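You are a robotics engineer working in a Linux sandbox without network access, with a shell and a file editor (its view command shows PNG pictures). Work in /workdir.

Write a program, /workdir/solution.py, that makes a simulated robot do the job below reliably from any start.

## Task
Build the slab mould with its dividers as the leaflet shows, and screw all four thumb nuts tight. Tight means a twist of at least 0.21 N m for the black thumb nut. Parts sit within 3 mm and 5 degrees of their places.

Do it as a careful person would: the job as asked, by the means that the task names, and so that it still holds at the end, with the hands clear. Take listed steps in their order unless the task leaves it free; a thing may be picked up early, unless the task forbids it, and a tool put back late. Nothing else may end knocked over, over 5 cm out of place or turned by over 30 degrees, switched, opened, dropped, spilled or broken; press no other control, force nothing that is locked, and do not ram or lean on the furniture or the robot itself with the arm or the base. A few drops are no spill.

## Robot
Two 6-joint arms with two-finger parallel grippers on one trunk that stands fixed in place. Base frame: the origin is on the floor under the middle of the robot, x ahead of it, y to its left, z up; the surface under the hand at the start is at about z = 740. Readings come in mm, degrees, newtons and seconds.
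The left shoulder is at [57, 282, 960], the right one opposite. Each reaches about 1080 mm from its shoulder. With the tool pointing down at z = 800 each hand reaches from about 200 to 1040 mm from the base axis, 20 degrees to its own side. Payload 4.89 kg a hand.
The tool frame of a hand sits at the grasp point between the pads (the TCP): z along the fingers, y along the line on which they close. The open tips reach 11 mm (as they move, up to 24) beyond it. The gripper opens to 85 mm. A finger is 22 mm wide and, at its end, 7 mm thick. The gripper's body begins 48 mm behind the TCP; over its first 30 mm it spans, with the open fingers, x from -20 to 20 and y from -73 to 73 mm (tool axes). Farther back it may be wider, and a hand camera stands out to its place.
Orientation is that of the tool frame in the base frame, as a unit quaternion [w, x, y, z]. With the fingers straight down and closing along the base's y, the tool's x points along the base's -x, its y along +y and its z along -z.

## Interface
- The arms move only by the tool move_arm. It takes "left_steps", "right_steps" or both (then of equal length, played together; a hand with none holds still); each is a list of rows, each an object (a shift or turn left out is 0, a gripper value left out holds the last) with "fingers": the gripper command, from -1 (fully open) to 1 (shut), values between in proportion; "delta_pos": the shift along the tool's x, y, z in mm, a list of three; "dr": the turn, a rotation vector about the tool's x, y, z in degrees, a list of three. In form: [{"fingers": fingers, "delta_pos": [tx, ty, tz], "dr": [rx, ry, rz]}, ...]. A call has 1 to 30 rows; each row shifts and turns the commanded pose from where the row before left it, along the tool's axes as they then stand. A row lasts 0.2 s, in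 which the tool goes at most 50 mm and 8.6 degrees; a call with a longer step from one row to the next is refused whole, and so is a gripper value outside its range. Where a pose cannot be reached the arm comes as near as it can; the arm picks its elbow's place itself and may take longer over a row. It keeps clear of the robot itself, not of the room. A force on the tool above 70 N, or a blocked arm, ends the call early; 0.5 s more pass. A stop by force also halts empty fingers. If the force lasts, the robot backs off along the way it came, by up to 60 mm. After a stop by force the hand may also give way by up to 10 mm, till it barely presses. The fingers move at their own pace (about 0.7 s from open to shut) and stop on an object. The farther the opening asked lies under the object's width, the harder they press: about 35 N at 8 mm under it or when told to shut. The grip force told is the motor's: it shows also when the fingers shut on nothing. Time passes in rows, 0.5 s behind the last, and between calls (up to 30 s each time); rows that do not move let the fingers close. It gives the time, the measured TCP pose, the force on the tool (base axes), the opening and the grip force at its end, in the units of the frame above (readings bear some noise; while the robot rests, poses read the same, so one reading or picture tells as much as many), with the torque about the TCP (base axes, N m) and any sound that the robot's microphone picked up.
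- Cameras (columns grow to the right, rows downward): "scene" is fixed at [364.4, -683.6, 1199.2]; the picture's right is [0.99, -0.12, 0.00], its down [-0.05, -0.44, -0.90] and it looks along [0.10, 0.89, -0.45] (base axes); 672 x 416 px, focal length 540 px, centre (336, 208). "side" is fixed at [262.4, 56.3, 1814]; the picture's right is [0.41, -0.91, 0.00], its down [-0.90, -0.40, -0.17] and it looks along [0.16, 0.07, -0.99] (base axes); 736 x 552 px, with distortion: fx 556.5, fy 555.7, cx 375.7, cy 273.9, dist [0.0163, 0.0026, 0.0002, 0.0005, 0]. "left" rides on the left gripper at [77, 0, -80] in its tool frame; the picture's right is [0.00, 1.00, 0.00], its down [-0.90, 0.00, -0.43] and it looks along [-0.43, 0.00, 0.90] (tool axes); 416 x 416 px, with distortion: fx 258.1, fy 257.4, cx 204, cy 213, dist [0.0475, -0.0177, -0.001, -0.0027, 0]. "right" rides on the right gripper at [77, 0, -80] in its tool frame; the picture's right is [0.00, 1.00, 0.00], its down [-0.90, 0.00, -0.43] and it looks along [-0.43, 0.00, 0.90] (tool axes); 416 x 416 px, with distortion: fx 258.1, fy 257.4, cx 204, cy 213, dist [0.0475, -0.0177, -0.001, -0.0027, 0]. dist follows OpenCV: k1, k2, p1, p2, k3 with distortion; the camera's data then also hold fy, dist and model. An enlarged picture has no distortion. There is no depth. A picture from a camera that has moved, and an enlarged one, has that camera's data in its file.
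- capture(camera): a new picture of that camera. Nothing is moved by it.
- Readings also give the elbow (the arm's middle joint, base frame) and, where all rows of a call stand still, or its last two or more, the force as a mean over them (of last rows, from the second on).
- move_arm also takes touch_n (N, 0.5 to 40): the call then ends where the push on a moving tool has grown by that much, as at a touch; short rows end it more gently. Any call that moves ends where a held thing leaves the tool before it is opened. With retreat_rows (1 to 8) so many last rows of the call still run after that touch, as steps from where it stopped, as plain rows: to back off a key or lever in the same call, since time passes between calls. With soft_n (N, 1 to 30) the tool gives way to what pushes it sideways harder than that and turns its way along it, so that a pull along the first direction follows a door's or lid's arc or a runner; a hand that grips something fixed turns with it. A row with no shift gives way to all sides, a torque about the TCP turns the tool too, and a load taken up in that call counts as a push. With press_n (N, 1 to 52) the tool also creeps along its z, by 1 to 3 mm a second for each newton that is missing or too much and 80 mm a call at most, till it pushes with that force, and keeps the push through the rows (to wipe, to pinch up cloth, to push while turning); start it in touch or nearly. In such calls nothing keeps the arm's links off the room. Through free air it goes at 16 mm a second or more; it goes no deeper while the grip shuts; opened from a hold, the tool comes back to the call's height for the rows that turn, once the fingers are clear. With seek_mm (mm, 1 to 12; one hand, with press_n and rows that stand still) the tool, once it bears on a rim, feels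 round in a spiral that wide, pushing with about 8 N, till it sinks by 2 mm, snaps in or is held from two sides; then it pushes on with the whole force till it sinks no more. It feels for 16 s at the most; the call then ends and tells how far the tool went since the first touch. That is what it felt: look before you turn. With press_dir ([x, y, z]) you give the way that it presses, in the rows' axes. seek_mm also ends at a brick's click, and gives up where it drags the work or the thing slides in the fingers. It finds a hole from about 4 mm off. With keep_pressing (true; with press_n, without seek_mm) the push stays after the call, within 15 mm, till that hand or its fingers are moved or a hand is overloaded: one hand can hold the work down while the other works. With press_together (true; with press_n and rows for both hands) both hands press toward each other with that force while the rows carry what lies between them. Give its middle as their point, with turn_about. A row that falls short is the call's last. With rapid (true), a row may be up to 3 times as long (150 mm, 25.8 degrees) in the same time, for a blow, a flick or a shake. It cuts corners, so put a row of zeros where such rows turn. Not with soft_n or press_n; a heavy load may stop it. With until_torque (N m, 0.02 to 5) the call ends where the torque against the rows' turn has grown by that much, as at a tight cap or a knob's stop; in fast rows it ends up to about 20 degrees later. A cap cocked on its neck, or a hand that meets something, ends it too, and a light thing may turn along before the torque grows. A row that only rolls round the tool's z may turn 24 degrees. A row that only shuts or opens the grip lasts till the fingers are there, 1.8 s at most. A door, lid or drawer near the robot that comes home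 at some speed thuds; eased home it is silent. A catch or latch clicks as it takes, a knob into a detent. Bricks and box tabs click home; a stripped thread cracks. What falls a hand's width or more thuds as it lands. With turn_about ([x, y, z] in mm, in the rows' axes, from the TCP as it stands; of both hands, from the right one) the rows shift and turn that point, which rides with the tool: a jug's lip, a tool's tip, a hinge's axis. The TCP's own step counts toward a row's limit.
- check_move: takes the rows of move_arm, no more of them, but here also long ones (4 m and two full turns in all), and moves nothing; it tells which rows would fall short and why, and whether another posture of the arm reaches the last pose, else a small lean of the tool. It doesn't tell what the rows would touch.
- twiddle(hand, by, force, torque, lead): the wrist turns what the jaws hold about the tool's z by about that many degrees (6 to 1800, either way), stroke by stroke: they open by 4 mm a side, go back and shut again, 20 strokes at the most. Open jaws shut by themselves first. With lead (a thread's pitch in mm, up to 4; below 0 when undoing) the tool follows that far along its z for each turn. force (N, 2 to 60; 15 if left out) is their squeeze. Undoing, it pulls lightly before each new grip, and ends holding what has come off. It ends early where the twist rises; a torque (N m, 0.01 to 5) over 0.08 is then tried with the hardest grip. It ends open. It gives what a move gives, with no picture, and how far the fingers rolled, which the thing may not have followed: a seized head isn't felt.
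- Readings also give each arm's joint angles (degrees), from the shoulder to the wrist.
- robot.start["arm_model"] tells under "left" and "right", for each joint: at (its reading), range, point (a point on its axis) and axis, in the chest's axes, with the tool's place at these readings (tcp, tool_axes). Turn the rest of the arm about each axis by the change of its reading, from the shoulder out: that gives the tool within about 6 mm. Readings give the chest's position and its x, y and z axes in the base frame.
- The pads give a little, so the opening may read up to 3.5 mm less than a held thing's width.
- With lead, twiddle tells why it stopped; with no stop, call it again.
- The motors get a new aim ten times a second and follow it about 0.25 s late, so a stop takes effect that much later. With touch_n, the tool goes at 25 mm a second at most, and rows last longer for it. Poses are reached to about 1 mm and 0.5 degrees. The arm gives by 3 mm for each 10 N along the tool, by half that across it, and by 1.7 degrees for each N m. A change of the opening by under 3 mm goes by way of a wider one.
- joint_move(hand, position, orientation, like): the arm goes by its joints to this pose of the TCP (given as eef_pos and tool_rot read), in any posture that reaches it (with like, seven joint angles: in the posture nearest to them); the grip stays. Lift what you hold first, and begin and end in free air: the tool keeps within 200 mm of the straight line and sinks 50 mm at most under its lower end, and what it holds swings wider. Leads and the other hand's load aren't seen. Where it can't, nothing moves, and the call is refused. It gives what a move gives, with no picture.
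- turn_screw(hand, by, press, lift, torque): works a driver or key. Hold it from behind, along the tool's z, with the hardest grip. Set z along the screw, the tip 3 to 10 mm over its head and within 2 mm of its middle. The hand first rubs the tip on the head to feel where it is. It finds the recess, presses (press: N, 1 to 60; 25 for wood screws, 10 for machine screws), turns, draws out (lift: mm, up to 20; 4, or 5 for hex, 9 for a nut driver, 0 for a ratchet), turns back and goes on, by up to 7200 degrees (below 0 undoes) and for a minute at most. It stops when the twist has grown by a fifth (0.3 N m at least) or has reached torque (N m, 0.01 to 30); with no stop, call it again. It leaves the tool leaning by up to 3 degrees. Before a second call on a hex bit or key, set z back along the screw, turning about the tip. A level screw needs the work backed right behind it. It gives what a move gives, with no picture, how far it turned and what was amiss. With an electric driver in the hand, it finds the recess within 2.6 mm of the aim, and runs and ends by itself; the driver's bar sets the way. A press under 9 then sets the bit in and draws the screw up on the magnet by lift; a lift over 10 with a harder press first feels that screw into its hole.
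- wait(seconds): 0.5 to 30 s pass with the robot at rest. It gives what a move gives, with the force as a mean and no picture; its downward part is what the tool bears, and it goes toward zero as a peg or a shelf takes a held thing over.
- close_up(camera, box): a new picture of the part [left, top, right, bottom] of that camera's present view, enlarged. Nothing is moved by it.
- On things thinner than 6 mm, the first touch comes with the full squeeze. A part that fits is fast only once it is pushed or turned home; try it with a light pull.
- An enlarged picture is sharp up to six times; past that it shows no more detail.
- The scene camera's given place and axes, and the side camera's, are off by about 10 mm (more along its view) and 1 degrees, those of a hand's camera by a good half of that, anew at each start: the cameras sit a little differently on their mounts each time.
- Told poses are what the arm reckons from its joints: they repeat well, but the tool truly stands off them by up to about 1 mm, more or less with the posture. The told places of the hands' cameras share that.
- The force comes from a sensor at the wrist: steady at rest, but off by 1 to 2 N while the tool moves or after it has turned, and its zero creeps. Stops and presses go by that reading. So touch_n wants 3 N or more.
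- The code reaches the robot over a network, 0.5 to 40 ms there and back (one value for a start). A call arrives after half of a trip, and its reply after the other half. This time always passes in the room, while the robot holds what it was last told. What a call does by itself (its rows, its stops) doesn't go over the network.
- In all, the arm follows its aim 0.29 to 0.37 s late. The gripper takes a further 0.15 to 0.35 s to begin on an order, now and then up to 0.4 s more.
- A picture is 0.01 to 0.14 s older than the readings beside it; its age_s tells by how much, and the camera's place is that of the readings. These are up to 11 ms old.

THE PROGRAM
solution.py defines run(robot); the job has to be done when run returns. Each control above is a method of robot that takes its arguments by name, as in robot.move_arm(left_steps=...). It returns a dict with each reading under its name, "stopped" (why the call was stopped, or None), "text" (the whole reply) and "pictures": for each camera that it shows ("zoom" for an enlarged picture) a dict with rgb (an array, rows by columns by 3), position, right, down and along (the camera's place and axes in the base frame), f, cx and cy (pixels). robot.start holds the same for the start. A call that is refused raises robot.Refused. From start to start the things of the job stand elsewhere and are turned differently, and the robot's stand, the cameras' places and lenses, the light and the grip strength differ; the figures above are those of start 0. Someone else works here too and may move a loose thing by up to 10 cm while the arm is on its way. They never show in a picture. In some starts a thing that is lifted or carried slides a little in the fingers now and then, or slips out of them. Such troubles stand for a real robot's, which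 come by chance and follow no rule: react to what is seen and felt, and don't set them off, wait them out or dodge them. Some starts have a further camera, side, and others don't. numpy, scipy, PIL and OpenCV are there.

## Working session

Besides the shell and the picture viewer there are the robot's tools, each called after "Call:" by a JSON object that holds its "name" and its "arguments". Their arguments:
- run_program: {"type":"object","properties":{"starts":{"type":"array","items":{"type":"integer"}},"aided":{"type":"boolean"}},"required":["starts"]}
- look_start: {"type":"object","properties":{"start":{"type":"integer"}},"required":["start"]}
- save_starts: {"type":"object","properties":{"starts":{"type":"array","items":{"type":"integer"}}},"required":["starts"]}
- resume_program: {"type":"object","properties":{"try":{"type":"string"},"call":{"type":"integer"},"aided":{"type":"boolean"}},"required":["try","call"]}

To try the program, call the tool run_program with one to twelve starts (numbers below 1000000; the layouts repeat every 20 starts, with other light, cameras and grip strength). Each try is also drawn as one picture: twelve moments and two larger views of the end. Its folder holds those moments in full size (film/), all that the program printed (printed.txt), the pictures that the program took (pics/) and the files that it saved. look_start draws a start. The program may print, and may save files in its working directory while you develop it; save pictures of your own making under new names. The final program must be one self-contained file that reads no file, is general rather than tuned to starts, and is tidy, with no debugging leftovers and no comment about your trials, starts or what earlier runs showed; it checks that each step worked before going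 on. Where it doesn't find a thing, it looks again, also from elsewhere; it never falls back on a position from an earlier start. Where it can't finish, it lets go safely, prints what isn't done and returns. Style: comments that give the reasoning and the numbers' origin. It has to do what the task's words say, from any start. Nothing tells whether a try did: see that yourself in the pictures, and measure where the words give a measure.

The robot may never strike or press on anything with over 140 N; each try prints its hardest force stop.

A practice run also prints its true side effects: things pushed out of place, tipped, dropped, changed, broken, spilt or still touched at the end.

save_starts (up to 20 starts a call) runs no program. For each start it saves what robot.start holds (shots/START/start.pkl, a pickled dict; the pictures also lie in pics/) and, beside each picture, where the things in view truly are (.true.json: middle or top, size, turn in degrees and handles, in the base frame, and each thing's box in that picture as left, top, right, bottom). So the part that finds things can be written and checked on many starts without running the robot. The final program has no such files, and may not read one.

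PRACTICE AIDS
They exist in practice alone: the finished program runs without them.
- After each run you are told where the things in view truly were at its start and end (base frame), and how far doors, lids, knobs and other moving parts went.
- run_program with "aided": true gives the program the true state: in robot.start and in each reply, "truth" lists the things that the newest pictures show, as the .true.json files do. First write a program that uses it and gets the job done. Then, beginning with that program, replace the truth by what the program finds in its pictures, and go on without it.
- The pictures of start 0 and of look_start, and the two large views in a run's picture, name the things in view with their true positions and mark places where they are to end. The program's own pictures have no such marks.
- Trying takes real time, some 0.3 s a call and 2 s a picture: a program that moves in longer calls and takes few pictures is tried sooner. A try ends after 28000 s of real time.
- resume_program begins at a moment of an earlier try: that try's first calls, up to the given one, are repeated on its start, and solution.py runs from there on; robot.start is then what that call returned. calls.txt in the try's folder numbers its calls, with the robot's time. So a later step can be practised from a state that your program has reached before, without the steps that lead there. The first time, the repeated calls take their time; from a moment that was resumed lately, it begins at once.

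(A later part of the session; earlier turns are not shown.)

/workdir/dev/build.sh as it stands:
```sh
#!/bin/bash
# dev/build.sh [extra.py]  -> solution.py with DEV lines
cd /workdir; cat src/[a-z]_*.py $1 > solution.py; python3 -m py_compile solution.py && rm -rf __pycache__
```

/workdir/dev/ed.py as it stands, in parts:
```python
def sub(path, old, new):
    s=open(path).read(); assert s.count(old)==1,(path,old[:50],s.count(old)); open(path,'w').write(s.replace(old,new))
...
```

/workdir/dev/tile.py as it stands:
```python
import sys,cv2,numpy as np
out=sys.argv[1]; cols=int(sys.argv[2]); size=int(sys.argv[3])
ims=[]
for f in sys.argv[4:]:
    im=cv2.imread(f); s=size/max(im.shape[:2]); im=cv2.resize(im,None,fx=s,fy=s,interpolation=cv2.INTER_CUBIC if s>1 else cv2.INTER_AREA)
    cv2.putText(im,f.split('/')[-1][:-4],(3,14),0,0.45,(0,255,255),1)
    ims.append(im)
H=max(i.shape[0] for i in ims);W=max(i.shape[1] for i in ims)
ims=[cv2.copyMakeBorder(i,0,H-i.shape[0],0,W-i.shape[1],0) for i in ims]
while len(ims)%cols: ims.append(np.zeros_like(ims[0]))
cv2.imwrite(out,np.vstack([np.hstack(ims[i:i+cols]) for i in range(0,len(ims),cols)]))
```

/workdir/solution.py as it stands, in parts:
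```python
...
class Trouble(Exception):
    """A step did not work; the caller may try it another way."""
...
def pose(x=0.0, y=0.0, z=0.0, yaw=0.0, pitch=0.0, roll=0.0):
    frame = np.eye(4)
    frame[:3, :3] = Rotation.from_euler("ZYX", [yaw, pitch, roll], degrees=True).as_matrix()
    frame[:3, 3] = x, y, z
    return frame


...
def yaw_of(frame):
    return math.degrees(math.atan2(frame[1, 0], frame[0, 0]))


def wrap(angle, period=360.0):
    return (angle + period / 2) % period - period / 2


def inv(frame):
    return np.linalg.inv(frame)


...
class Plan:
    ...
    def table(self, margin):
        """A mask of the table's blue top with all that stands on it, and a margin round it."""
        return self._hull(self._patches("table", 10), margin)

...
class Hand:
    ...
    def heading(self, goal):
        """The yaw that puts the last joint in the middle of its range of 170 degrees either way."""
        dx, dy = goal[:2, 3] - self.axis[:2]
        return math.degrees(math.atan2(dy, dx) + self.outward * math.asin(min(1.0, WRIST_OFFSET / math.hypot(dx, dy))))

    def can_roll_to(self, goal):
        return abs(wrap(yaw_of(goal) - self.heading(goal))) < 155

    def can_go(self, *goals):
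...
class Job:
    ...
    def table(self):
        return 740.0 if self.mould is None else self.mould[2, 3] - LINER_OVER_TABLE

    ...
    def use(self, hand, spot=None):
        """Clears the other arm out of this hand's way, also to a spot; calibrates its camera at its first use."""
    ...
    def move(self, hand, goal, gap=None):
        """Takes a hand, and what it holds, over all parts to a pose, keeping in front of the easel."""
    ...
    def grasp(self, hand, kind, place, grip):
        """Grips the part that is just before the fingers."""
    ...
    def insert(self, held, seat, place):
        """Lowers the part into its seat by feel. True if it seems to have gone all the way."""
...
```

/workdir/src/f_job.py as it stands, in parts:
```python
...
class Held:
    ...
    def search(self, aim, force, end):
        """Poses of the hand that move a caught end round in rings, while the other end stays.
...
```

```bash
cd /workdir && sed -n 441,910p src/f_job.py
```

```text
        The best come first: those that grip the middle, where the part's weight cannot turn it
        in the fingers, and that roll the wrist least. A part that is handed over has no place.
        """
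        z = TIP_REACH - kind.grip_depth
        if kind is NUT:
            grips = [pose(0, 0, z, yaw) for yaw in (0, 45, -45, 60, -60, 90, -90)]
        else:
            # A short wall may stand so near the mould that its middle cannot be reached. These
            # shifts keep an end or a groove under the camera.
            shifts = (0, -11, -23, 35, 47) if kind is SHORT_WALL else (0,)
            grips = [pose(yaw=turn) @ pose(shift, 0, z) for shift in shifts for turn in (0, 180)]
        ways = []
        for grip, (order, seat) in itertools.product(grips, enumerate(seats)):
            # A nut goes on its stud with the hand wound back, whatever its grip.
            wound_back = pose(*apply(self.mould, seat.place[:3, 3]), WOUND_BACK - yaw_of(grip))
            for target in [inv(self.mould) @ wound_back] if kind is NUT else seat.poses():
                ends = [end @ grip for end in (place, self.mould @ target) if end is not None]
                if all(self.can_take(hand, end) and self.room(end, kind.opening) > 3 for end in ends):
                    cost = 30 * abs(grip[0, 3]) + 100 * order + sum(abs(yaw_of(end)) for end in ends)
                    ways.append((cost, ends, (grip, seat, target)))
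        return [way[1:] for way in sorted(ways, key=lambda way: way[0])]

    def choose_way(self, hand, kind, place, seats, skip=0):
        """The best way that the arm can really go, after passing over `skip` of them; or None."""
        ways = self.ways(hand, kind, place, seats)
        skip %= max(len(ways), 1)
        return next((way for ends, way in ways[skip:] + ways[:skip] if self.can_dip(hand, *ends)), None)

    def can_dip(self, hand, *goals):
        return hand.can_go(*[stop for goal in goals for stop in (raised(goal, 120), goal, raised(goal, 120))])

    def draw_aside(self, hand, place, by):
        """Slides a part along its own y, with the fingertips on its top."""
        note("== draw aside", by)  #DEV
        self.move(hand, pose(*place[:2, 3], self.clear, wrap(yaw_of(place) + 90, 180)), gap=40)
        hand.feel_down(place[2, 3] + TIP_REACH + 8, 5, touch=8)
        if hand.feel_down(place[2, 3] + TIP_REACH - 8, 1.5) and hand.pose[2, 3] < place[2, 3] + TIP_REACH + 3:
            pressed = raised(hand.aim, -3)      # some 6 N
            hand.follow([pressed] + hand.line(pressed, shifted(pressed, *by * place[:2, 1]), speed=4))
        hand.go(raised(hand.aim, 20))

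    def lookout(self, hand, kind, goal):
        """The pose just off a part from which the camera sees its landmark from straight above."""
        return goal @ pose(min(0, -kind.landmark - hand.lens[0]), 0, kind.grip_depth + 12)

    def come_down(self, hand, kind, goal):
        self.move(hand, at_height(goal, max(self.clear, goal[2, 3])), gap=kind.opening)
        if hand.feel(goal, 5, touch=8):
            raise Trouble(f"the hand met something on its way to the {kind.name}")
        hand.go(goal)

    def pick(self, hand, kind, place, grip):
        """Comes down to a part, makes sure that it is still there, and lifts it."""
        self.come_down(hand, kind, self.lookout(hand, kind, place @ grip))
        fit, _ = Held(hand, kind, place).sight(SHIFT if kind is NUT else LEVEL, 5)
        if not fit.sure() or kind is NUT and apart(fit.pose, place) > 2:
            raise Trouble(f"the {kind.name} is no longer where it was seen")
        # A nut is now seen at a slant, less exactly than before.
        return self.lift(self.grasp(hand, kind, place if kind is NUT else fit.pose, grip))

    def grasp(self, hand, kind, place, grip):
        """Grips the part that is just before the fingers."""
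        goal = place @ grip
        above = backed(goal, kind.grip_depth + 12)
        hand.go(above)
        hand.align(above, np.array([[-30, 0, -TIP_REACH], [30, 0, -TIP_REACH]]), 0.5)
        if kind.height < kind.grip_depth:
            # A sheet that lies flat: the tips feel for what it lies on, and leave room for their swing.
            if hand.feel(goal, 1.5, touch=4):
                hand.go(raised(hand.aim, 2.5))
        elif hand.feel(goal, 4, touch=6):
            raise Trouble(f"the fingers met something on their way to the {kind.name}")
        hand.open_to(0)
        held = Held(hand, kind, place, gripped=True)
        if not held.is_gripped():
            hand.open_to(kind.opening)
            hand.go(above)
            raise Trouble(f"the fingers missed the {kind.name}")
        note("  in hand", show(held.in_hand))  #DEV
        hand.held = held
        return held

    def lift(self, held):
        """Slowly while the part may still rub on what it stands in, then up to the height for carrying."""
        hand = held.hand
        if not hand.follow(hand.line(hand.aim, raised(hand.aim, 24), 6, eased=False), still=0):
            raise Trouble(f"lifting the {held.kind.name} was stopped: {hand.reply['stopped']}")
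        hand.go(at_height(hand.aim, self.carry_height(held)), speed=30)
        return held

    def release(self, held):
        hand = held.hand
        hand.open_to(held.kind.opening)
        hand.held = None
        hand.go(backed(hand.aim, held.kind.grip_depth + 10), speed=15)

    def set_down(self, held, place):
        """Stands the held part on a place, by feel, and lets go; gives its pose there."""
        hand = held.hand
        goal = place @ inv(held.in_hand)
        self.move(hand, at_height(goal, self.carry_height(held)))
        if not hand.feel(raised(goal, 30), 5, touch=6):
            hand.align(raised(goal, 30), held.feet(), 0.4)
        hand.feel_down(goal[2, 3] - 4, 2.0)
        standing = hand.pose @ held.in_hand
        self.release(held)
        return pose(*standing[:2, 3], place[2, 3], yaw_of(standing))

    # ------------------------------------------------------------------------ fallen parts

    def bare_share(self, view, kind, place, x, side):
        """How much bare table or liner a view shows where a finger would come down beside a fallen part."""
        along, out = np.meshgrid(x + np.arange(-13, 14), side * (kind.width / 2 + np.arange(3, 18)))
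        rgb = view.colours(apply(place, np.stack([along, out, np.full(out.shape, -kind.height)], axis=-1)))
        return float(np.mean(np.maximum(likeness(rgb, "table"), likeness(rgb, "shaded liner")) > 0.5))

    def choose_giver(self, hand, kind, place):
        """A hand and its grip across a fallen part that is under this hand's camera.

        If the fingers have no room beside the part, it is drawn aside instead, and None is given.
        """
        view = hand.look()
        bare = {(end, side): self.bare_share(view, kind, place, end * GIVERS_SHIFT, side)
                for end in (-1, 1) for side in (-1, 1)}
        note("  bare", bare)  #DEV
        on_top = place[2, 3] > self.table + WALL_TOP + 10      # of the mould or the rack
        for giver in (hand, self.other(hand)):
            # The edge that belongs on top has to face the other hand; with a wall either will do.
            for end in (1, -1) if kind.upright.grooved else (-giver.outward,):
                grip = pose(yaw=90 - 90 * end) @ pose(GIVERS_SHIFT, 0, tip_reach(kind.opening) - kind.grip_depth)
                goal = place @ grip
                if ((on_top or min(bare[end, -1], bare[end, 1]) > 0.9) and giver.stretch(goal) < REACH
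                        and giver.can_roll_to(goal) and self.can_dip(self.use(giver, place), goal)):
                    return giver, grip
        left, right = (bare[-1, side] + bare[1, side] for side in (1, -1))
        self.draw_aside(self.use(hand, place), place, math.copysign(25, left - right))
        return None

    def hand_over(self, flat, grip):
        """The other hand takes a part that is held across its height, as it would take it if it stood."""
        giver, taker, kind = flat.hand, self.other(flat.hand), flat.kind.upright
        # The hands lean by 45 degrees, each to its own side, where both arms have room for that.
        self.use(giver)
        self.move(giver, pose(500, np.clip(giver.aim[1, 3], -200, 280), self.table + 210, roll=45 * taker.outward))
        top = pose(0, taker.outward * kind.height / 2, -kind.width / 2, roll=-90 * taker.outward)
        place = giver.pose @ pose(*flat.in_hand[:3, 3]) @ top @ pose(yaw=yaw_of(grip))
        lookout = self.lookout(taker, kind, place @ grip)
        taker.go(backed(lookout, 80), gap=kind.opening)
        taker.go(lookout, speed=20)
        fit, _ = Held(taker, kind, place).sight(LEVEL, 5)
        # Which way a wall's grooves face is not known here, and its place along them does not matter.
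        if fit.across < 0.5 or fit.along < 0.5 and not kind.grooved:
            raise Trouble(f"the {kind.name} is not to be seen in the other hand")
        held = self.grasp(taker, kind, fit.pose, grip)
        held.origin = raised(flat.origin, kind.height - kind.width)
        self.release(flat)
        giver.go(backed(giver.aim, 60))
        self.use(taker)
        return held

    # ------------------------------------------------------------------------ fitting in

    def sight_guides(self, hand, seat, yaw, search):
        """Corrects the mould's pose by a seat's guides, as a hand at the yaw for that seat sees them.

        False if one of them is not within `search` mm of where it should be.
        """
        expected, seen = [], []
        for frame, kind, point in seat.guides:
            frame = self.mould @ frame
            spot = apply(frame, point)
            height = self.clear + hand.lens[2] - spot[2]
            # As nearly from above as the arm's reach and the easel allow.
            for ahead in np.arange(10, 0.6 * height, 5):
                goal = hand.over(spot, height, yaw, 0, ahead)
                if hand.stretch(goal) < REACH and apart(self.within_room(goal), goal) == 0:
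                    break
            self.move(hand, goal, gap=seat.kind.opening)
            view = hand.zoom(spot, 20 + search)
            if kind is None:
                found = find_stud(view, frame, search)
            else:
                fit = Fit([view], frame, near(kind.outline, point, 22), kind, SHIFT, search)
                note("  guide", fit)  #DEV
                found = apply(fit.pose, point) if fit.sure(0.4) else None
            if found is None:
                return False
            note("  guide off", np.round((found - spot) @ goal[:3, :3], 2))  #DEV
            expected.append(spot)
            seen.append(found)
        expected, seen = np.array(expected), np.array(seen)
        turn = 0.0
        if len(seen) == 2:
            (ex, ey, _), (sx, sy, _) = expected[1] - expected[0], seen[1] - seen[0]
            turn = wrap(math.degrees(math.atan2(sy, sx) - math.atan2(ey, ex)))
            note("  span", round(math.hypot(sx, sy) - math.hypot(ex, ey), 2), "turn", round(turn, 2))  #DEV
            if abs(math.hypot(sx, sy) - math.hypot(ex, ey)) > 3:    # more than the parts' play
                return False
        self.mould = pose(*seen.mean(axis=0), turn) @ pose(*-expected.mean(axis=0)) @ self.mould
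        return True

    def locate_seat(self, hand, grip, seat, target):
        """Measures where the seat is, while the hand is still empty and hides nothing of it."""
        if not self.sight_guides(hand, seat, yaw_of(self.mould @ target @ grip), 5.5):
            before = self.mould     # someone may have moved the mould
            self.find_mould(hand)
            moved = apart(before, self.mould) > 15 or abs(wrap(yaw_of(before) - yaw_of(self.mould))) > 5
            note("  refound", moved, show(inv(before) @ self.mould))  #DEV
            self.mould = self.mould if moved else before
            # If it has not been moved, feeling for the seat will do even without its guides.
            if not self.sight_guides(hand, seat, yaw_of(self.mould @ target @ grip), 15) and moved:
                raise Trouble(f"the seat of the {seat.name} is not to be seen")

    def line_up(self, held, seat, goal):
        """Holds the part exactly over its seat, and takes the load there as zero.

        It is clear of the highest ledge even if it has slid down to the fingertips.
        """
        hand, start = held.hand, raised(goal, seat.ledges[0] + held.kind.grip_depth + 3)
        self.move(hand, start)
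        hand.tare()
        hand.align(start, held.feet(), 0.35)
        hand.tare()

    def insert(self, held, seat, place):
        """Lowers the part into its seat by feel. True if it seems to have gone all the way."""
        hand, ledges = held.hand, list(seat.ledges)
        goal = place @ inv(held.in_hand)
        self.line_up(held, seat, goal)
        aim = at_height(goal, hand.aim[2, 3])
        caught_at, caught_end, search, push = math.inf, 0, None, 0.0
        seated = min(SLIDE + 2, ledges[-1] - 3)
        for _ in range(90):
            force, torque = hand.load()
            height = hand.pose[2, 3] - goal[2, 3]
            note("  down", show(inv(goal) @ hand.pose), np.round(force, 1), np.round(torque, 2))  #DEV
            # A push at one end shows in the torque as well. The readings scatter by 0.5 N, and a
            # batten tips in the fingers at 2.4 N, so a light push counts if it is read twice.
            before, push = push, max(force[2], (force[2] + 2000 * abs(torque[1]) / held.kind.length) / 2)
            caught = push > 2.2 or min(push, before) > 1.2
            if caught and height < seated:
                return True
            if max(np.linalg.norm(force[:2]), abs(torque[2]) / 0.1) > (3.0 if caught else 1.4):
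                # It rubs: give way by what the arm's springiness has stored.
                aim = aim @ pose(*np.clip(0.3 * force[:2], -0.9, 0.9), 0, np.clip(1.7 * torque[2], -0.4, 0.4))
            elif caught and height < min(held.kind.grip_depth, seat.ledges[-1] - 3):
                return True     # past all ledges: it must have slid far down in the fingers
            elif caught:
                end = held.loaded_end(force, torque)
                if height < caught_at - 2.5 or end not in (0, caught_end):
                    caught_at, caught_end, search = height, end, held.search(aim, force, end)
                    note("  search", end)  #DEV
                # It slides on the ledge under a light push, and sinks where it fits.
                z = aim[2, 3] + (push > 4.5)
                if (aim := next(search, None)) is None:
                    return False
                aim = at_height(aim, z)
            elif any(-4 < height - ledge < SLIDE + 6 for ledge in ledges):
                # Near a ledge it goes step by step, since a touch on the move pushes too hard.
                aim = raised(aim, -1 if push > 1.2 else -2)
            else:
                stop = max([ledge + SLIDE + 3 for ledge in ledges if ledge < height] + [-8])
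                touched = hand.feel_down(goal[2, 3] + stop, 2.5, 5)
                aim, height = hand.aim, hand.pose[2, 3] - goal[2, 3]
                if stop < 0 and height < seated:
                    note("  seated", touched, show(inv(goal) @ hand.pose))  #DEV
                    return touched
                if touched:
                    ledges.append(height)
            hand.follow([aim], still=3)
        return False

    def press_home(self, hand, kind, place):
        """Presses on the middle of a part's top with the shut fingers; gives how high that stands over its seat."""
        hand.open_to(0)
        # Turned across the part, the 22 mm wide tips cannot miss even a sheet's edge.
        yaw = yaw_of(hand.aim)
        above = pose(*place[:2, 3], hand.aim[2, 3], yaw - math.copysign(90, yaw - hand.heading(place)))
        hand.go(above)
        hand.feel_down(place[2, 3] + TIP_REACH - 8, 1.5, touch=8)
        high = hand.pose[2, 3] - TIP_REACH - place[2, 3]
        note("  placed", round(high, 2))  #DEV
        hand.go(above, gap=kind.opening)
        if high < SITS_FROM:
            raise Slipped(f"the {kind.name} is not in its seat")
        return high

    def fit_part(self, held, grip, seat, target):
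        """Puts the held part into its seat, and makes sure that it sits."""
        hand, kind, origin, place = held.hand, held.kind, held.origin, self.mould @ target
        for _ in range(2):
            try:
                if not self.insert(held, seat, place):
                    self.lift(held)
                    continue
                self.release(held)
            except Slipped:     # right over its seat, it may well have dropped in
                if apart(hand.pose @ held.in_hand, place) > 4:
                    raise
            high = self.press_home(hand, kind, place)
            if high < SITS_TO:
                return
            held = self.grasp(hand, kind, raised(place, high), grip)
            held.origin = origin
            self.lift(held)
        raise Trouble(f"the {seat.name} does not go in")

    def fit_nut(self, held, seat, target):
        """Sets the held nut on its stud and turns it down till it is tight."""
        hand, thread = held.hand, seat.ledges[0] - 1    # the stud's chamfer enters without turning
        goal = self.mould @ target @ inv(held.in_hand)
        try:
            self.line_up(held, seat, goal)
            hand.feel_down(goal[2, 3] + 2, 1.0)
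        except Slipped:         # right over its stud, it may well have dropped onto it
            if apart(hand.pose, goal) > 4:
                raise
            high = self.press_home(hand, NUT, self.mould @ target)
            hand.go(at_height(goal, hand.aim[2, 3]), raised(goal, high))
        note("  nut down", show(inv(goal) @ hand.pose))  #DEV
        if not -3 < hand.pose[2, 3] - goal[2, 3] - thread < SLIDE + 1:
            raise Trouble(f"the {seat.name} does not meet its stud")
        hand.held, sunk = None, 0.0
        # Nearly a turn starts the thread; then the fingers take hold at their full depth again.
        for by in [340] + [1800] * 7:
            rolled, tight = hand.twiddle(by, TIGHT)
            sunk += THREAD_PITCH * rolled / 360
            note("  twiddled", rolled, tight, show(inv(goal) @ hand.pose), "gap", hand.gap)  #DEV
            if hand.gap < NUT.width:
                break
            if tight and sunk > thread - 2:
                hand.go(raised(hand.aim, NUT.grip_depth + 10), speed=15)
                return
            hand.go(raised(goal, max(thread - sunk, 0)))
        raise GiveUp(f"the {seat.name} does not run down its thread and come tight")

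    # ------------------------------------------------------------------------ the order of work

    def way_to_liner(self, hand, kind, place):
        """The way to stand a wall on the liner, along the mould. From there either seat is a quarter turn away."""
        way = self.choose_way(hand, kind, place, [Seat("liner", kind, pose(0, 0, kind.height, yaw)) for yaw in (0, 180)])
        if way is None:
            raise Trouble(f"neither hand finds a way to take the {kind.name}")
        return way

    def attempt_standing(self, hand, place, seats, skip):
        """Takes a part that stands as it should. Gives the seat that it filled, or None if it only made it ready."""
        kind, first = seats[0].kind, hand
        way = self.choose_way(hand, kind, place, seats, skip)
        if way is None and self.ways(self.other(hand), kind, place, seats):
            hand = self.use(self.other(hand), place)
            if (seen := self.inspect(hand, kind, place)) is not None:
                place, way = seen, self.choose_way(hand, kind, seen, seats, skip)
        if way is None:
            hand = self.use(first, place)
            if kind.grooved:        # the wrist cannot turn its grooves inward in one go
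                note("== flip")  #DEV
                grip, _, target = self.way_to_liner(hand, kind, place)
                self.guesses[kind][0] = self.set_down(self.pick(hand, kind, place, grip), self.mould @ target)
            elif kind is BATTEN and self.room(raised(place, TIP_REACH - kind.grip_depth), kind.opening) < 5:
                self.draw_aside(hand, place, math.copysign(22, -apply(inv(place), self.mould[:3, 3])[1]))
            else:
                self.guesses[kind].pop(0)
                raise Trouble(f"neither hand finds a way to take the {kind.name}")
            return None
        grip, seat, target = way
        note("==", seat.name, hand.side, "t", hand.reply["time"], "grip", show(grip))  #DEV
        self.locate_seat(hand, grip, seat, target)
        held = self.pick(hand, kind, place, grip)
        if kind is NUT:
            self.fit_nut(held, seat, target)
        else:
            self.fit_part(held, grip, seat, target)
        self.guesses[kind].pop(0)
        return seat

    def attempt_fallen(self, hand, place, seats):
        """Takes a part that lies on its side. A wall is stood on the liner; a divider cannot stand but in its seat."""
        kind = seats[0].kind
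        if (choice := self.choose_giver(hand, kind.fallen, place)) is None:
            return None
        giver, across = choice
        note("== fallen", kind.name, giver.side, show(place), show(across))  #DEV
        taker = self.use(self.other(giver))
        if kind.grooved:
            grip, seat, target = self.way_to_liner(taker, kind, None)
        elif (way := self.choose_way(taker, kind, None, seats)) is not None:
            grip, seat, target = way
            self.locate_seat(taker, grip, seat, target)
        else:
            raise Trouble(f"the {taker.side} hand finds no way to a seat for the {kind.name}")
        self.come_down(self.use(giver, place), kind.fallen, raised(place @ across, 20))
        held = self.hand_over(self.lift(self.grasp(giver, kind.fallen, place, across)), grip)
        self.guesses[kind.fallen].pop(0)
        if kind.grooved:
            self.guesses_for(kind).insert(0, self.set_down(held, self.mould @ target))
            self.dropped = False
            return None
        self.fit_part(held, grip, seat, target)
        return seat

    def attempt(self, seats, number):
        hand, shape, place = self.find_part(seats)
        if shape is not shape.upright:
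            return self.attempt_fallen(hand, place, seats)
        # What has failed twice is not tried a third time in the same way.
        return self.attempt_standing(hand, place, seats, skip=number // 2)

    def free_hands(self):
        """Raises empty hands clear, and puts back what a hand still holds."""
        for hand in (self.left, self.right):
            if hand.held is None and hand.aim[2, 3] < self.clear - 2:
                hand.go(at_height(hand.aim, self.clear), speed=20)
        for hand in (self.left, self.right):
            if hand.held is not None:
                self.use(hand, hand.held.origin)
                self.set_down(self.lift(hand.held), hand.held.origin)

    def fill(self, seats):
        for number in range(ATTEMPTS):
            try:
                self.free_hands()
                if (seat := self.attempt(seats, number)) is not None:
                    self.done.append(seat)
                    self.dropped = False
                    return
            except (Trouble, self.robot.Refused) as trouble:
                print("Trying again:", trouble)
                note("!! failure:", trouble)  #DEV
                if isinstance(trouble, Slipped):
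                    self.dropped, self.overview = True, []
        raise GiveUp(f"no {seats[0].kind.name} went in at {ATTEMPTS} attempts")

    def work(self):
        for step in self.steps:
            while seats := [seat for seat in step if seat not in self.done]:
                self.fill(seats)
        self.free_hands()
        self.park(self.active)

    def let_go(self):
        """Ends with empty hands: a part that cannot be put back is lowered till it bears on something."""
        try:
            self.free_hands()
        except (Trouble, self.robot.Refused):
            for hand in (self.left, self.right):
                if hand.held is not None:
                    held, hand.held = hand.held, None
                    hand.feel_down(self.table + TIP_REACH + 2, 3)
                    hand.open_to(held.kind.opening)
                    hand.follow(hand.line(hand.aim, at_height(hand.aim, self.clear), 20))


def run(robot):
    job = Job(robot)
    try:
        job.work()
    except (Trouble, GiveUp, robot.Refused) as reason:
        print("Stopped:", reason)
    finally:
        job.let_go()
        left_over = [seat.name for seat in job.open_seats()]
        print("Not done: " + ", ".join(left_over) if left_over else "The mould is built and its four nuts are tight.")
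```

```bash
cd /workdir && cat dev/harness.py dev/x_fallen.py; for s in 3 6; do echo "--- $s"; sed -n '/FINAL/,$p' runs/027_start$s/log.txt | head -20; done; ls runs | tail -12
```

```text
# ============ DEV harness: counts calls, saves state, resumes
import pickle, os, traceback, json as _json
class _Counting:
    def __init__(self, robot, n=0):
        self._r, self.n, self.start, self.Refused = robot, n, robot.start, robot.Refused
    def __getattr__(self, name):
        f = getattr(self._r, name)
        def call(**kw):
            self.n += 1
            r = f(**kw)
            if r.get("time", 0) > _CFG.get("cap", 3300): note("TIME CAP"); raise SystemExit
            if _CFG.get("verbose"):
                if name != "close_up": note("   [%d] %s" % (self.n, name), " | ".join(l for l in r["text"].split("\n") if not l.startswith(("left_", "right_", "chest"))), {k: v for k, v in r.items() if not k.startswith(("left_", "right_", "chest", "text", "pictures", "truth"))})
            if "truth" in r and name == "close_up": _watch(r)
            return r
        return call
_known, _last, _job = {}, {}, []
_NAMES = {"long wall": "long mould wall", "short wall": "short mould wall", "batten": "dark batten", "thumb nut": "black thumb nut"}
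def _watch(r):
    job = _job[0]; h = job.active; mine = None
    if h is not None and h.held is not None:
        c = [t for t in r["truth"] if t["name"] == _NAMES.get(h.held.kind.upright.name, h.held.kind.upright.name)]
        c = [t for t in c if np.linalg.norm(np.array(t["centre"]) - h.pose[:3, 3]) < 75]
        if c:
            mine = min(c, key=lambda t: np.linalg.norm(np.array(t["centre"]) - h.pose[:3, 3]))
            l = np.r_[apply(inv(h.pose), mine["centre"]), mine["tilt"]]
            if _last.get("id") != id(h.held) or np.abs(l - _last["l"]).max() > 1.6:
                note("  TRUE in hand" if _last.get("id") != id(h.held) else "!!TRUE slid", np.round(l, 1), "zext", mine["foot_top_z"][1] - mine["foot_top_z"][0], "call", job.robot.n)
                _last.update(id=id(h.held), l=l)
    for t in r["truth"]:
        if t is mine: continue
        k = _known.setdefault(t["name"], [])
        p = np.array(t["centre"])
        if not k or min(np.linalg.norm(p - q) for q in k) > 6:
            inm = job.mould is not None and np.all(np.abs(apply(inv(job.mould), p)[:2]) < (140, 95)) and "base" not in t["name"]
            if job.guesses and not inm and np.linalg.norm(p - h.pose[:3, 3]) > 45 or t["tilt"] > 3:
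                note("!!TRUE new place", t["name"], t["centre"], "yaw", t["yaw"], "tilt", t["tilt"], "call", job.robot.n, "t", h.reply["time"])
            k.append(p)
_BASES = [[525.0, 164.0], [614.0, 119.0], [633.0, 91.0], [533.0, 97.0], [596.0, 69.0], [597.0, 137.0], [535.0, 30.0], [470.0, 131.0], [511.0, 65.0], [560.0, -21.0], [590.0, 181.0], [561.0, 107.0], [558.0, 74.0], [522.0, 97.0], [476.0, 135.0], [466.0, 32.0], [556.0, 24.0], [510.0, 138.0], [481.0, 147.0], [497.0, -2.0]]
def _layout(job): return int(np.argmin(np.linalg.norm(np.array(_BASES) - job.home, axis=1)))
_CFG = _json.load(open("/workdir/dev/cfg.json"))
def _pack(o):
    if isinstance(o, View):
        return ("View", dict(o.__dict__, rgb=o.rgb.astype(np.float16)))
    return o
def _save(job):
    kinds = {k.name: v for k, v in job.guesses.items()}
    hands = {h.side: {k: v for k, v in h.__dict__.items() if k not in ("robot", "reply", "held")} for h in (job.left, job.right)}
    rest = {k: v for k, v in job.__dict__.items() if k not in ("robot", "left", "right", "active", "guesses", "overview", "steps", "done") and not callable(v)}
    rest["done"] = [s.name for s in job.done]
    st = dict(hands=hands, guesses=kinds, overview=[_pack(v)[1] for v in job.overview], rest=rest, active=job.active.side,
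              n=job.robot.n, start={k: job.robot.start[k] for k in ("arm_model", "chest position")},
              lens={s: {k: v for k, v in job.robot.start["pictures"][s].items() if k != "rgb"} for s in ("left", "right")})
    pickle.dump(st, open("state_%d.pkl" % job.robot.n, "wb"))
    _json.dump([float(c) for h in (job.left, job.right) for c in h.pose[:3, 3]], open("state_%d.json" % job.robot.n, "w"))
    note("#### saved at call", job.robot.n, "done", len(job.done), "t", job.active.reply["time"])
def _load(robot):
    import glob
    here = np.r_[robot.start["left_eef_pos"], robot.start["right_eef_pos"]]
    fs = sorted(glob.glob("/workdir/runs/*/state_*.json"), reverse=True)
    path = next(f for f in fs if np.abs(np.array(_json.load(open(f))) - here).max() < 0.45)[:-4] + "pkl"
    note("resuming", path)
    st = pickle.load(open(path, "rb"))
    robot.n = st["n"]
    first = dict(robot.start); first.update(st["start"]); first["pictures"] = st["lens"]
    r = robot._r.wait(seconds=0.5); robot.n += 1
    for k, v in r.items():
        if k != "pictures": first.setdefault(k, v)
    robot.start = first
    job = Job(robot)
    for h in (job.left, job.right):
        h.__dict__.update(st["hands"][h.side])
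    job.__dict__.update(st["rest"]); job.active = getattr(job, st["active"])
    job.done = [s for step in job.steps for s in step if s.name in job.done]
    if job.home is None: job.home = job.mould[:2, 3]
    names = {k.name: k for k in (LONG_WALL, SHORT_WALL, LONG_DIVIDER, SHORT_DIVIDER, BATTEN, NUT)}
    names.update({k.fallen.name: k.fallen for k in list(names.values()) if k.fallen})
    job.guesses = {names[k]: v for k, v in st["guesses"].items()}
    for d in st["overview"]:
        v = View.__new__(View); v.__dict__.update(d); v.rgb = v.rgb.astype(np.float32); job.overview.append(v)
    return job
_attempt = Job.attempt
def _wrapped(self, *a):
    if _CFG.get("save", True) and self.mould is not None: _save(self)
    if len(self.done) >= _CFG.get("stop_after", 99): raise SystemExit
    return _attempt(self, *a)
Job.attempt = _wrapped
_log = []
def note(*w):
    _log.append(" ".join(str(x) for x in w)); open("log.txt", "a").write(_log[-1] + "\n")
def run(robot):
    robot = _Counting(robot)
    try:
        job = _load(robot) if robot.start["time"] > 1 else Job(robot)
        _job.append(job)
        if _CFG.get("skip"): job.steps = [s for s in job.steps if not any(w in s[0].name for w in _CFG["skip"])]
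        if _CFG.get("exec"):
            exec(open(_CFG["exec"]).read(), dict(globals(), job=job, robot=robot))
        else:
            job.work()
            note("ALL DONE", job.active.reply["time"])
    except SystemExit:
        pass
    except Exception:
        note(traceback.format_exc()); print(traceback.format_exc()[-250:])
job.use(job.left); job.survey()
L=_layout(job)
kind,where={0:(LONG_WALL,'own'),1:(SHORT_WALL,'own'),2:(LONG_DIVIDER,'liner'),3:(SHORT_DIVIDER,'liner'),
            4:(SHORT_WALL,'liner'),5:(SHORT_DIVIDER,'table'),6:(LONG_DIVIDER,'table'),8:(SHORT_WALL,'own2')}[L]
seats=[s for s in job.steps if s[0].kind is kind][0]
if where=='own2': job.guesses_for(kind).reverse(); job.guesses[kind]=[g for g in job.guesses[kind] if abs(g[1,3]-283)<30]
hand,shape,place=job.find_part(seats)
grip=pose(0,0,TIP_REACH-kind.grip_depth,0 if abs(yaw_of(place))<90 else 180)
held=job.pick(hand,kind,place,grip)
if where.startswith('own'): spot=at_height(place@grip,job.table); sign=1 if L==0 else -1
elif where=='liner': spot=job.mould@pose(yaw=-90+(80 if L==2 else 20)); sign=1 if L%2 else -1
else: spot=pose(690 if L==5 else 650,(0 if L==5 else -150)-(70 if L==5 else 0),job.table,40 if L==5 else -10); sign=1
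if where=='table':
    spot=pose(job.home[0]+30,job.home[1]-215,job.table,0) if L==5 else pose(400,-150,job.table,0)
    spot=pose(*{5:(470,-420,job.table,20),6:(520,-500,job.table,-10)}[L])
goal=spot@pose(0,0,25 if kind is LONG_WALL else 12)@pose(roll=(50 if kind is LONG_WALL else 30)*sign)@pose(0,0,kind.height-held.in_hand[2,3])
job.move(hand,at_height(spot,job.carry_height(held))); hand.go(goal,speed=20)
hand.held=None; hand.open_to(40); hand.go(backed(goal,60))
job.dropped,job.overview=True,[]
note("LAID",kind.name,where)
def fake_fit(held,grip,seat,target):
    job.move(held.hand,at_height(job.mould@target@inv(held.in_hand),job.carry_height(held)))
    note("FINAL in_hand",show(held.in_hand)); _last.clear(); held.sight(SHIFT,3); held.sight(IN_FINGERS,3); robot.capture(camera="scene")
    raise SystemExit
job.fit_part=fake_fit
if not kind.grooved: job.locate_seat=lambda *a:None
_ho=job.hand_over
def ho(flat,grip):
    r=_ho(flat,grip); robot.capture(camera="scene"); return r
job.hand_over=ho
job.fill(seats)
--- 3
FINAL in_hand [-0.12 0.72 4.25 | 0.00 0.11 0.00]
  TRUE in hand [ -1.4  -0.2 -27.8   0. ] zext 63.0 call 247
  sight [-0.49 -0.50 0.00 | 0.00 0.00 0.00] 1.00 1.00 g -0.00 gap 3.8
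  sight [-0.49 -0.69 0.03 | -0.20 -0.02 0.00] 1.00 1.00 g -0.00 gap 3.8
--- 6
FINAL in_hand [-0.71 -0.78 3.66 | 180.00 0.02 0.00]
  TRUE in hand [ -0.9   0.4 -24.8   0. ] zext 64.0 call 260
  sight [-3.00 -0.17 -0.00 | -0.00 0.00 -0.00] 0.00 0.90 g -0.00 gap 4.0
  sight [-3.00 -0.18 0.01 | -0.01 0.00 -0.00] 0.00 0.92 g -0.00 gap 4.0
026_start2
026_start3
026_start4
026_start5
026_start6
026_start8
027_start0
027_start2
027_start3
027_start4
027_start6
027_start8
```

```bash
cd /workdir && grep -n "" runs/027_start2/log.txt | sed -n '1,200p' | cut -c1-200 | tail -75; ls runs/027_start2/pics | wc -l
```

```text
4:calib [4.58 4.85 -3.58 | -0.09 0.64 0.34] [633.54 91.22 759.00 | 81.20 0.00 0.00] 0.101
5:guesses long divider [(0.85, 644.0, -300.0, 816.0), (0.79, 646.0, -264.0, 816.0), (0.38, 354.0, -448.0, 816.0), (0.36, 354.0, -116.0, 816.0), (0.33, 352.0, 574.0, 816.0)]
6:inspect long divider [644.00 -300.00 816.00 | 173.00 0.00 0.00] -> [645.00 -300.50 816.00 | 173.00 0.00 0.00] [0.91, 0.58]
7:  fits [644.81 -300.40 815.17 | 173.30 0.00 0.00] along 1.00 across 1.00 g 0.00 [(np.float64(1.0), np.float64(1.0), 815)]
8:  sight [0.19 0.47 -0.00 | 0.14 0.00 0.00] 1.00 0.98 g -0.00 gap 11.5
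9:  align 1 0.37
10:  sight [-3.00 -0.04 0.00 | -0.00 0.00 0.00] 0.00 0.92 g -0.00 gap 3.9
11:  in hand [0.20 0.04 3.37 | 180.00 -0.20 0.00]
12:LAID long divider liner
13:#### saved at call 165 done 0 t 207.5
14:!!TRUE new place long divider [615.0, 97.0, 759.0] yaw 71.0 tilt 90 call 167 t 213.2
15:guesses fallen long divider [(0.85, 614.0, 97.0, 743.0), (0.89, 614.0, 97.0, 763.0), (0.79, 617.0, 97.0, 791.0)]
16:inspect fallen long divider [614.00 97.00 763.41 | 72.00 0.00 0.00] -> [613.50 95.00 763.41 | 72.00 0.00 0.00] [0.48, 0.93, 0.73, 0.4]
17:  fits [614.16 98.01 759.05 | 71.25 0.00 0.00] along 0.99 across 1.00 g -0.00 [(np.float64(0.99), np.float64(1.0), 759), (np.float64(0.99), np.float64(1.0), 759), (np.float64(0.99), np.float64(1.0)
18:  bare {(-1, -1): 1.0, (-1, 1): 0.9901234567901235, (1, -1): 1.0, (1, 1): 1.0}
19:== fallen long divider left [614.16 98.01 759.05 | 71.25 0.00 0.00] [-55.00 0.00 6.18 | 180.00 0.00 0.00]
20:  align 2 0.30
21:stopped: stopped in row 12 (left hand): the force on the tool changed by as much as was asked; the commanded pose now lies on the row's line, as far along as the tool got
22:  sight [0.00 -0.48 -0.00 | -0.00 0.00 0.00] 0.95 0.93 g 0.20 gap 62.1
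23:  in hand [-55.31 0.48 -16.34 | 180.00 0.09 0.00]
24:  TRUE in hand [-55.1   0.1 -16.8  45. ] zext 48.0 call 213
25:  sight [-0.18 -1.33 0.00 | 0.08 0.00 -0.00] 0.00 0.95 g -0.00 gap 12.0
26:!! failure: the long divider is not to be seen in the other hand
27:missed by [1.70 0.78 -1.20 | -0.34 0.23 -0.00]
28:  align 8 0.46
29:stopped: stopped in row 17 (left hand): the force on the tool changed by as much as was asked; the commanded pose now lies on the row's line, as far along as the tool got
30:#### saved at call 233 done 0 t 361.9
31:inspect fallen long divider [614.16 98.01 759.05 | 71.25 0.00 0.00] -> [613.66 99.01 763.41 | 70.00 0.00 0.00] [0.45, 0.93, 0.72, 0.38]
32:  fits [613.61 98.91 759.11 | 70.84 0.00 0.00] along 0.99 across 1.00 g -0.00 [(np.float64(0.99), np.float64(1.0), 759), (np.float64(0.99), np.float64(1.0), 759), (np.float64(0.99), np.float64(1.0)
33:  bare {(-1, -1): 1.0, (-1, 1): 0.9555555555555556, (1, -1): 1.0, (1, 1): 1.0}
34:== fallen long divider left [613.61 98.91 759.11 | 70.84 0.00 0.00] [-55.00 0.00 6.18 | 180.00 0.00 0.00]
35:  align 0 0.33
36:stopped: stopped in row 11 (left hand): the force on the tool changed by as much as was asked; the commanded pose now lies on the row's line, as far along as the tool got
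37:  sight [-0.41 -0.20 0.00 | 0.00 0.00 0.00] 0.95 0.87 g 0.26 gap 62.1
38:  in hand [-54.92 0.20 -16.25 | 180.00 0.07 0.00]
39:missed by [0.03 1.63 0.85 | -0.04 0.28 0.31]
40:  TRUE in hand [-53.9  -0.6 -16.3  45. ] zext 49.0 call 263
41:  sight [-0.66 -1.38 0.00 | -0.01 0.00 0.00] 0.25 0.95 g 0.00 gap 12.0
42:!! failure: the long divider is not to be seen in the other hand
43:missed by [1.20 0.18 -1.50 | -0.46 -0.00 -0.11]
44:missed by [-2.20 0.30 1.00 | -0.23 -0.11 -0.11]
45:missed by [-1.90 0.83 -0.07 | 0.19 -0.29 0.12]
46:  align 1 0.44
47:stopped: stopped in row 17 (left hand): the force on the tool changed by as much as was asked; the commanded pose now lies on the row's line, as far along as the tool got
48:#### saved at call 278 done 0 t 465.7
49:inspect fallen long divider [613.61 98.91 759.11 | 70.84 0.00 0.00] -> [613.11 96.91 763.41 | 70.00 0.00 0.00] [0.46, 0.94, 0.74, 0.39]
50:  fits [613.42 99.33 759.01 | 70.80 0.00 0.00] along 0.99 across 1.00 g -0.00 [(np.float64(0.99), np.float64(1.0), 759), (np.float64(0.99), np.float64(1.0), 759), (np.float64(0.99), np.float64(1.0)
51:  bare {(-1, -1): 1.0, (-1, 1): 0.9407407407407408, (1, -1): 1.0, (1, 1): 1.0}
52:== fallen long divider left [613.42 99.33 759.01 | 70.80 0.00 0.00] [-55.00 0.00 6.18 | 180.00 0.00 0.00]
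53:missed by [0.11 -1.27 -1.49 | -0.34 0.03 0.16]
54:  align 0 0.43
55:stopped: stopped in row 12 (left hand): the force on the tool changed by as much as was asked; the commanded pose now lies on the row's line, as far along as the tool got
56:  sight [-0.42 -0.34 -0.00 | 0.00 0.00 0.00] 0.95 1.00 g 0.19 gap 62.1
57:  in hand [-55.38 0.34 -16.19 | 180.00 0.11 0.00]
58:missed by [1.88 -1.39 -0.29 | -0.14 -0.22 -0.26]
59:  TRUE in hand [-54.8  -0.5 -17.3  45. ] zext 48.0 call 309
60:  sight [0.83 -1.02 -0.00 | 0.25 0.00 -0.00] 0.00 0.95 g 0.00 gap 12.0
61:!! failure: the long divider is not to be seen in the other hand
62:missed by [0.00 0.68 -1.90 | -0.00 0.00 -0.34]
63:missed by [-0.70 0.10 -1.70 | -0.23 0.23 0.34]
64:missed by [0.06 -1.33 -1.60 | 0.23 0.05 -0.03]
65:  align 3 0.28
66:stopped: stopped in row 17 (left hand): the force on the tool changed by as much as was asked; the commanded pose now lies on the row's line, as far along as the tool got
67:#### saved at call 326 done 0 t 572.0
68:inspect fallen long divider [613.42 99.33 759.01 | 70.80 0.00 0.00] -> [612.92 100.33 763.41 | 70.00 0.00 0.00] [0.41, 0.96, 0.74, 0.41]
69:  fits [612.63 99.80 759.08 | 70.73 0.00 0.00] along 0.99 across 1.00 g -0.00 [(np.float64(0.99), np.float64(1.0), 759), (np.float64(0.99), np.float64(1.0), 759), (np.float64(0.99), np.float64(1.0)
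70:  bare {(-1, -1): 1.0, (-1, 1): 0.9160493827160494, (1, -1): 1.0, (1, 1): 1.0}
71:== fallen long divider left [612.63 99.80 759.08 | 70.73 0.00 0.00] [-55.00 0.00 6.18 | 180.00 0.00 0.00]
72:missed by [2.20 -0.42 -0.30 | -0.34 0.23 0.11]
73:missed by [-1.91 1.47 0.59 | 0.31 0.12 0.23]
74:  align 0 0.36
75:stopped: stopped in row 11 (left hand): the force on the tool changed by as much as was asked; the commanded pose now lies on the row's line, as far along as the tool got
76:  sight [-0.40 0.13 0.00 | 0.00 0.00 0.00] 0.97 0.93 g 0.21 gap 62.1
77:  in hand [-54.83 -0.13 -15.84 | -180.00 -0.19 0.00]
78:TIME CAP
300
```

```bash
cd /workdir && ls runs/027_start2/pics | grep png | sed -n '75,110p' | tr '\n' ' '; grep -n "close_up" runs/027_start2/calls.txt | sed -n '70,100p' | cut -c1-140
```

```text
107_zoom.png 110_zoom.png 111_zoom.png 112_zoom.png 113_zoom.png 114_zoom.png 116_zoom.png 117_zoom.png 119_zoom.png 120_zoom.png 121_zoom.png 123_zoom.png 124_zoom.png 125_zoom.png 126_zoom.png 127_zoom.png 130_zoom.png 131_zoom.png 132_zoom.png 133_zoom.png 134_zoom.png 136_zoom.png 137_zoom.png 139_zoom.png 140_zoom.png 141_zoom.png 143_zoom.png 144_zoom.png 146_zoom.png 147_zoom.png 148_zoom.png 150_zoom.png 151_zoom.png 152_zoom.png 153_zoom.png 154_zoom.png 91:91 104.7 s close_up
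92:92 104.7 s close_up
94:94 108.7 s close_up
95:95 109.8 s close_up
96:96 109.8 s close_up
97:97 109.9 s close_up
98:98 109.9 s close_up
100:100 113.8 s close_up
101:101 115.2 s close_up
102:102 115.3 s close_up
103:103 115.3 s close_up
104:104 115.3 s close_up
106:106 118.4 s close_up
107:107 118.7 s close_up
108:108 118.7 s close_up
109:109 118.8 s close_up
110:110 118.8 s close_up
112:112 123.4 s close_up
113:113 124.3 s close_up
114:114 124.4 s close_up
115:115 124.4 s close_up
116:116 124.4 s close_up
118:118 127.6 s close_up
119:119 131.9 s close_up
120:120 131.9 s close_up
121:121 131.9 s close_up
122:122 132.0 s close_up
124:124 136.5 s close_up
125:125 142.5 s close_up
126:126 142.6 s close_up
127:127 142.6 s close_up
```

```bash
cd /workdir && sed -n '205,225p' runs/027_start2/calls.txt | cut -c1-140; ls runs/027_start2/pics | grep png | awk -F_ '$1>=205 && $1<=275' | sort -n | tr '\n' ' '
```

```text
205 297.4 s close_up
206 298.8 s move_arm
207 301.2 s move_arm
208 302.5 s move_arm
209 306.9 s move_arm
210 309.7 s move_arm
211 313.5 s move_arm
212 316.1 s move_arm
213 316.1 s close_up
214 320.0 s move_arm
215 321.2 s move_arm
216 325.2 s move_arm
217 326.7 s move_arm
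218 329.5 s move_arm
219 330.7 s move_arm
220 335.1 s move_arm
221 339.1 s move_arm
222 343.1 s move_arm
223 344.6 s move_arm
224 346.0 s move_arm
225 347.4 s move_arm
206_zoom.png 208_zoom.png 211_zoom.png 217_zoom.png 218_zoom.png 219_zoom.png 220_zoom.png 237_zoom.png 246_zoom.png 274_zoom.png 275_zoom.png 
```

```bash
cd /workdir && python3 - <<'E'
import glob,re
calls=[l.split() for l in open('runs/027_start2/calls.txt')]
cu=[int(c[0]) for c in calls if c[-1] in('close_up','capture') or 'close_up' in c]
pics=sorted(glob.glob('runs/027_start2/pics/*_zoom.png'),key=lambda p:int(re.search(r'/(\d+)_',p.split('pics')[1]).group(1)))
print(len(cu),len(pics))
for c,p in zip(cu,pics):
    if c in (213,263,309): print(c,p)
E
```

```text
146 146
213 runs/027_start2/pics/246_zoom.png
263 runs/027_start2/pics/302_zoom.png
309 runs/027_start2/pics/352_zoom.png
```

```bash
cd /workdir && python3 dev/tile.py view/t.png 3 416 runs/027_start2/pics/246_zoom.png runs/027_start2/pics/302_zoom.png runs/027_start2/pics/352_zoom.png
```

```text
(no output)
```

View /workdir/view/t.png

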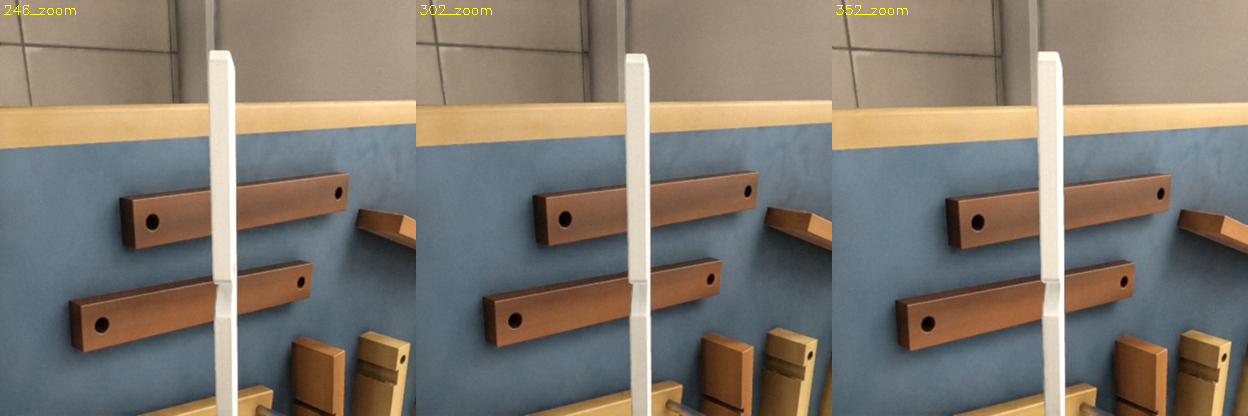

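```bash
cd /workdir && cat dev/ed.py && python3 - <<'E'
import sys; sys.path.insert(0,'dev')
from ed import *
sub(J,'''        # The hands lean by 45 degrees, each to its own side, where both arms have room for that.
        self.use(giver)
        self.move(giver, pose(500, np.clip(giver.aim[1, 3], -200, 280), self.table + 210, roll=45 * taker.outward))
''','''        # The hands lean by 45 degrees, each to its own side, where both arms have room for that
        # and the taker sees the part against the table.
        spot = self.home[0] + 20, np.clip(giver.aim[1, 3], -200, 280), self.table + 210
        self.move(self.use(giver), pose(*spot, roll=45 * taker.outward))
''')
sub(J,'''        # Which way a wall's grooves face is not known here, and its place along them does not matter.
        if fit.across < 0.5 or fit.along < 0.5 and not kind.grooved:
            raise Trouble(f"the {kind.name} is not to be seen in the other hand")
        held = self.grasp(taker, kind, fit.pose, grip)
''','''        if fit.across < 0.5:
            raise Trouble(f"the {kind.name} is not to be seen in the other hand")
        # Where its end does not stand out, the giver's measure of its place along itself is kept.
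        place = fit.pose if fit.along > 0.5 else fit.pose @ pose((inv(fit.pose) @ place)[0, 3])
        held = self.grasp(taker, kind, place, grip)
''')
sub(J,'''and giver.can_roll_to(goal) and self.can_dip''','''and giver.can_roll_to(goal, spare=3) and self.can_dip''')
sub(H,'''    def can_roll_to(self, goal):
        return abs(wrap(yaw_of(goal) - self.heading(goal))) < 155
''','''    def can_roll_to(self, goal, spare=15):
        return abs(wrap(yaw_of(goal) - self.heading(goal))) < 170 - spare
''')
E
echo '{}' > dev/cfg.json; dev/build.sh dev/harness.py; python3 -c "import ast;ast.parse(open('solution.py').read())"; cp -r src src_028
```

```text
def sub(path, old, new):
    s=open(path).read(); assert s.count(old)==1,(path,old[:50],s.count(old)); open(path,'w').write(s.replace(old,new))
def between(path,a,b,new):
    s=open(path).read(); i=s.index(a); j=s.index(b,i); open(path,'w').write(s[:i]+new+s[j:])
J='/workdir/src/f_job.py'; H='/workdir/src/e_hand.py'; F='/workdir/src/d_fit.py'; V='/workdir/src/c_vision.py'; K='/workdir/src/b_kit.py'; G='/workdir/src/a_geometry.py'; D='/workdir/dev/harness.py'
```

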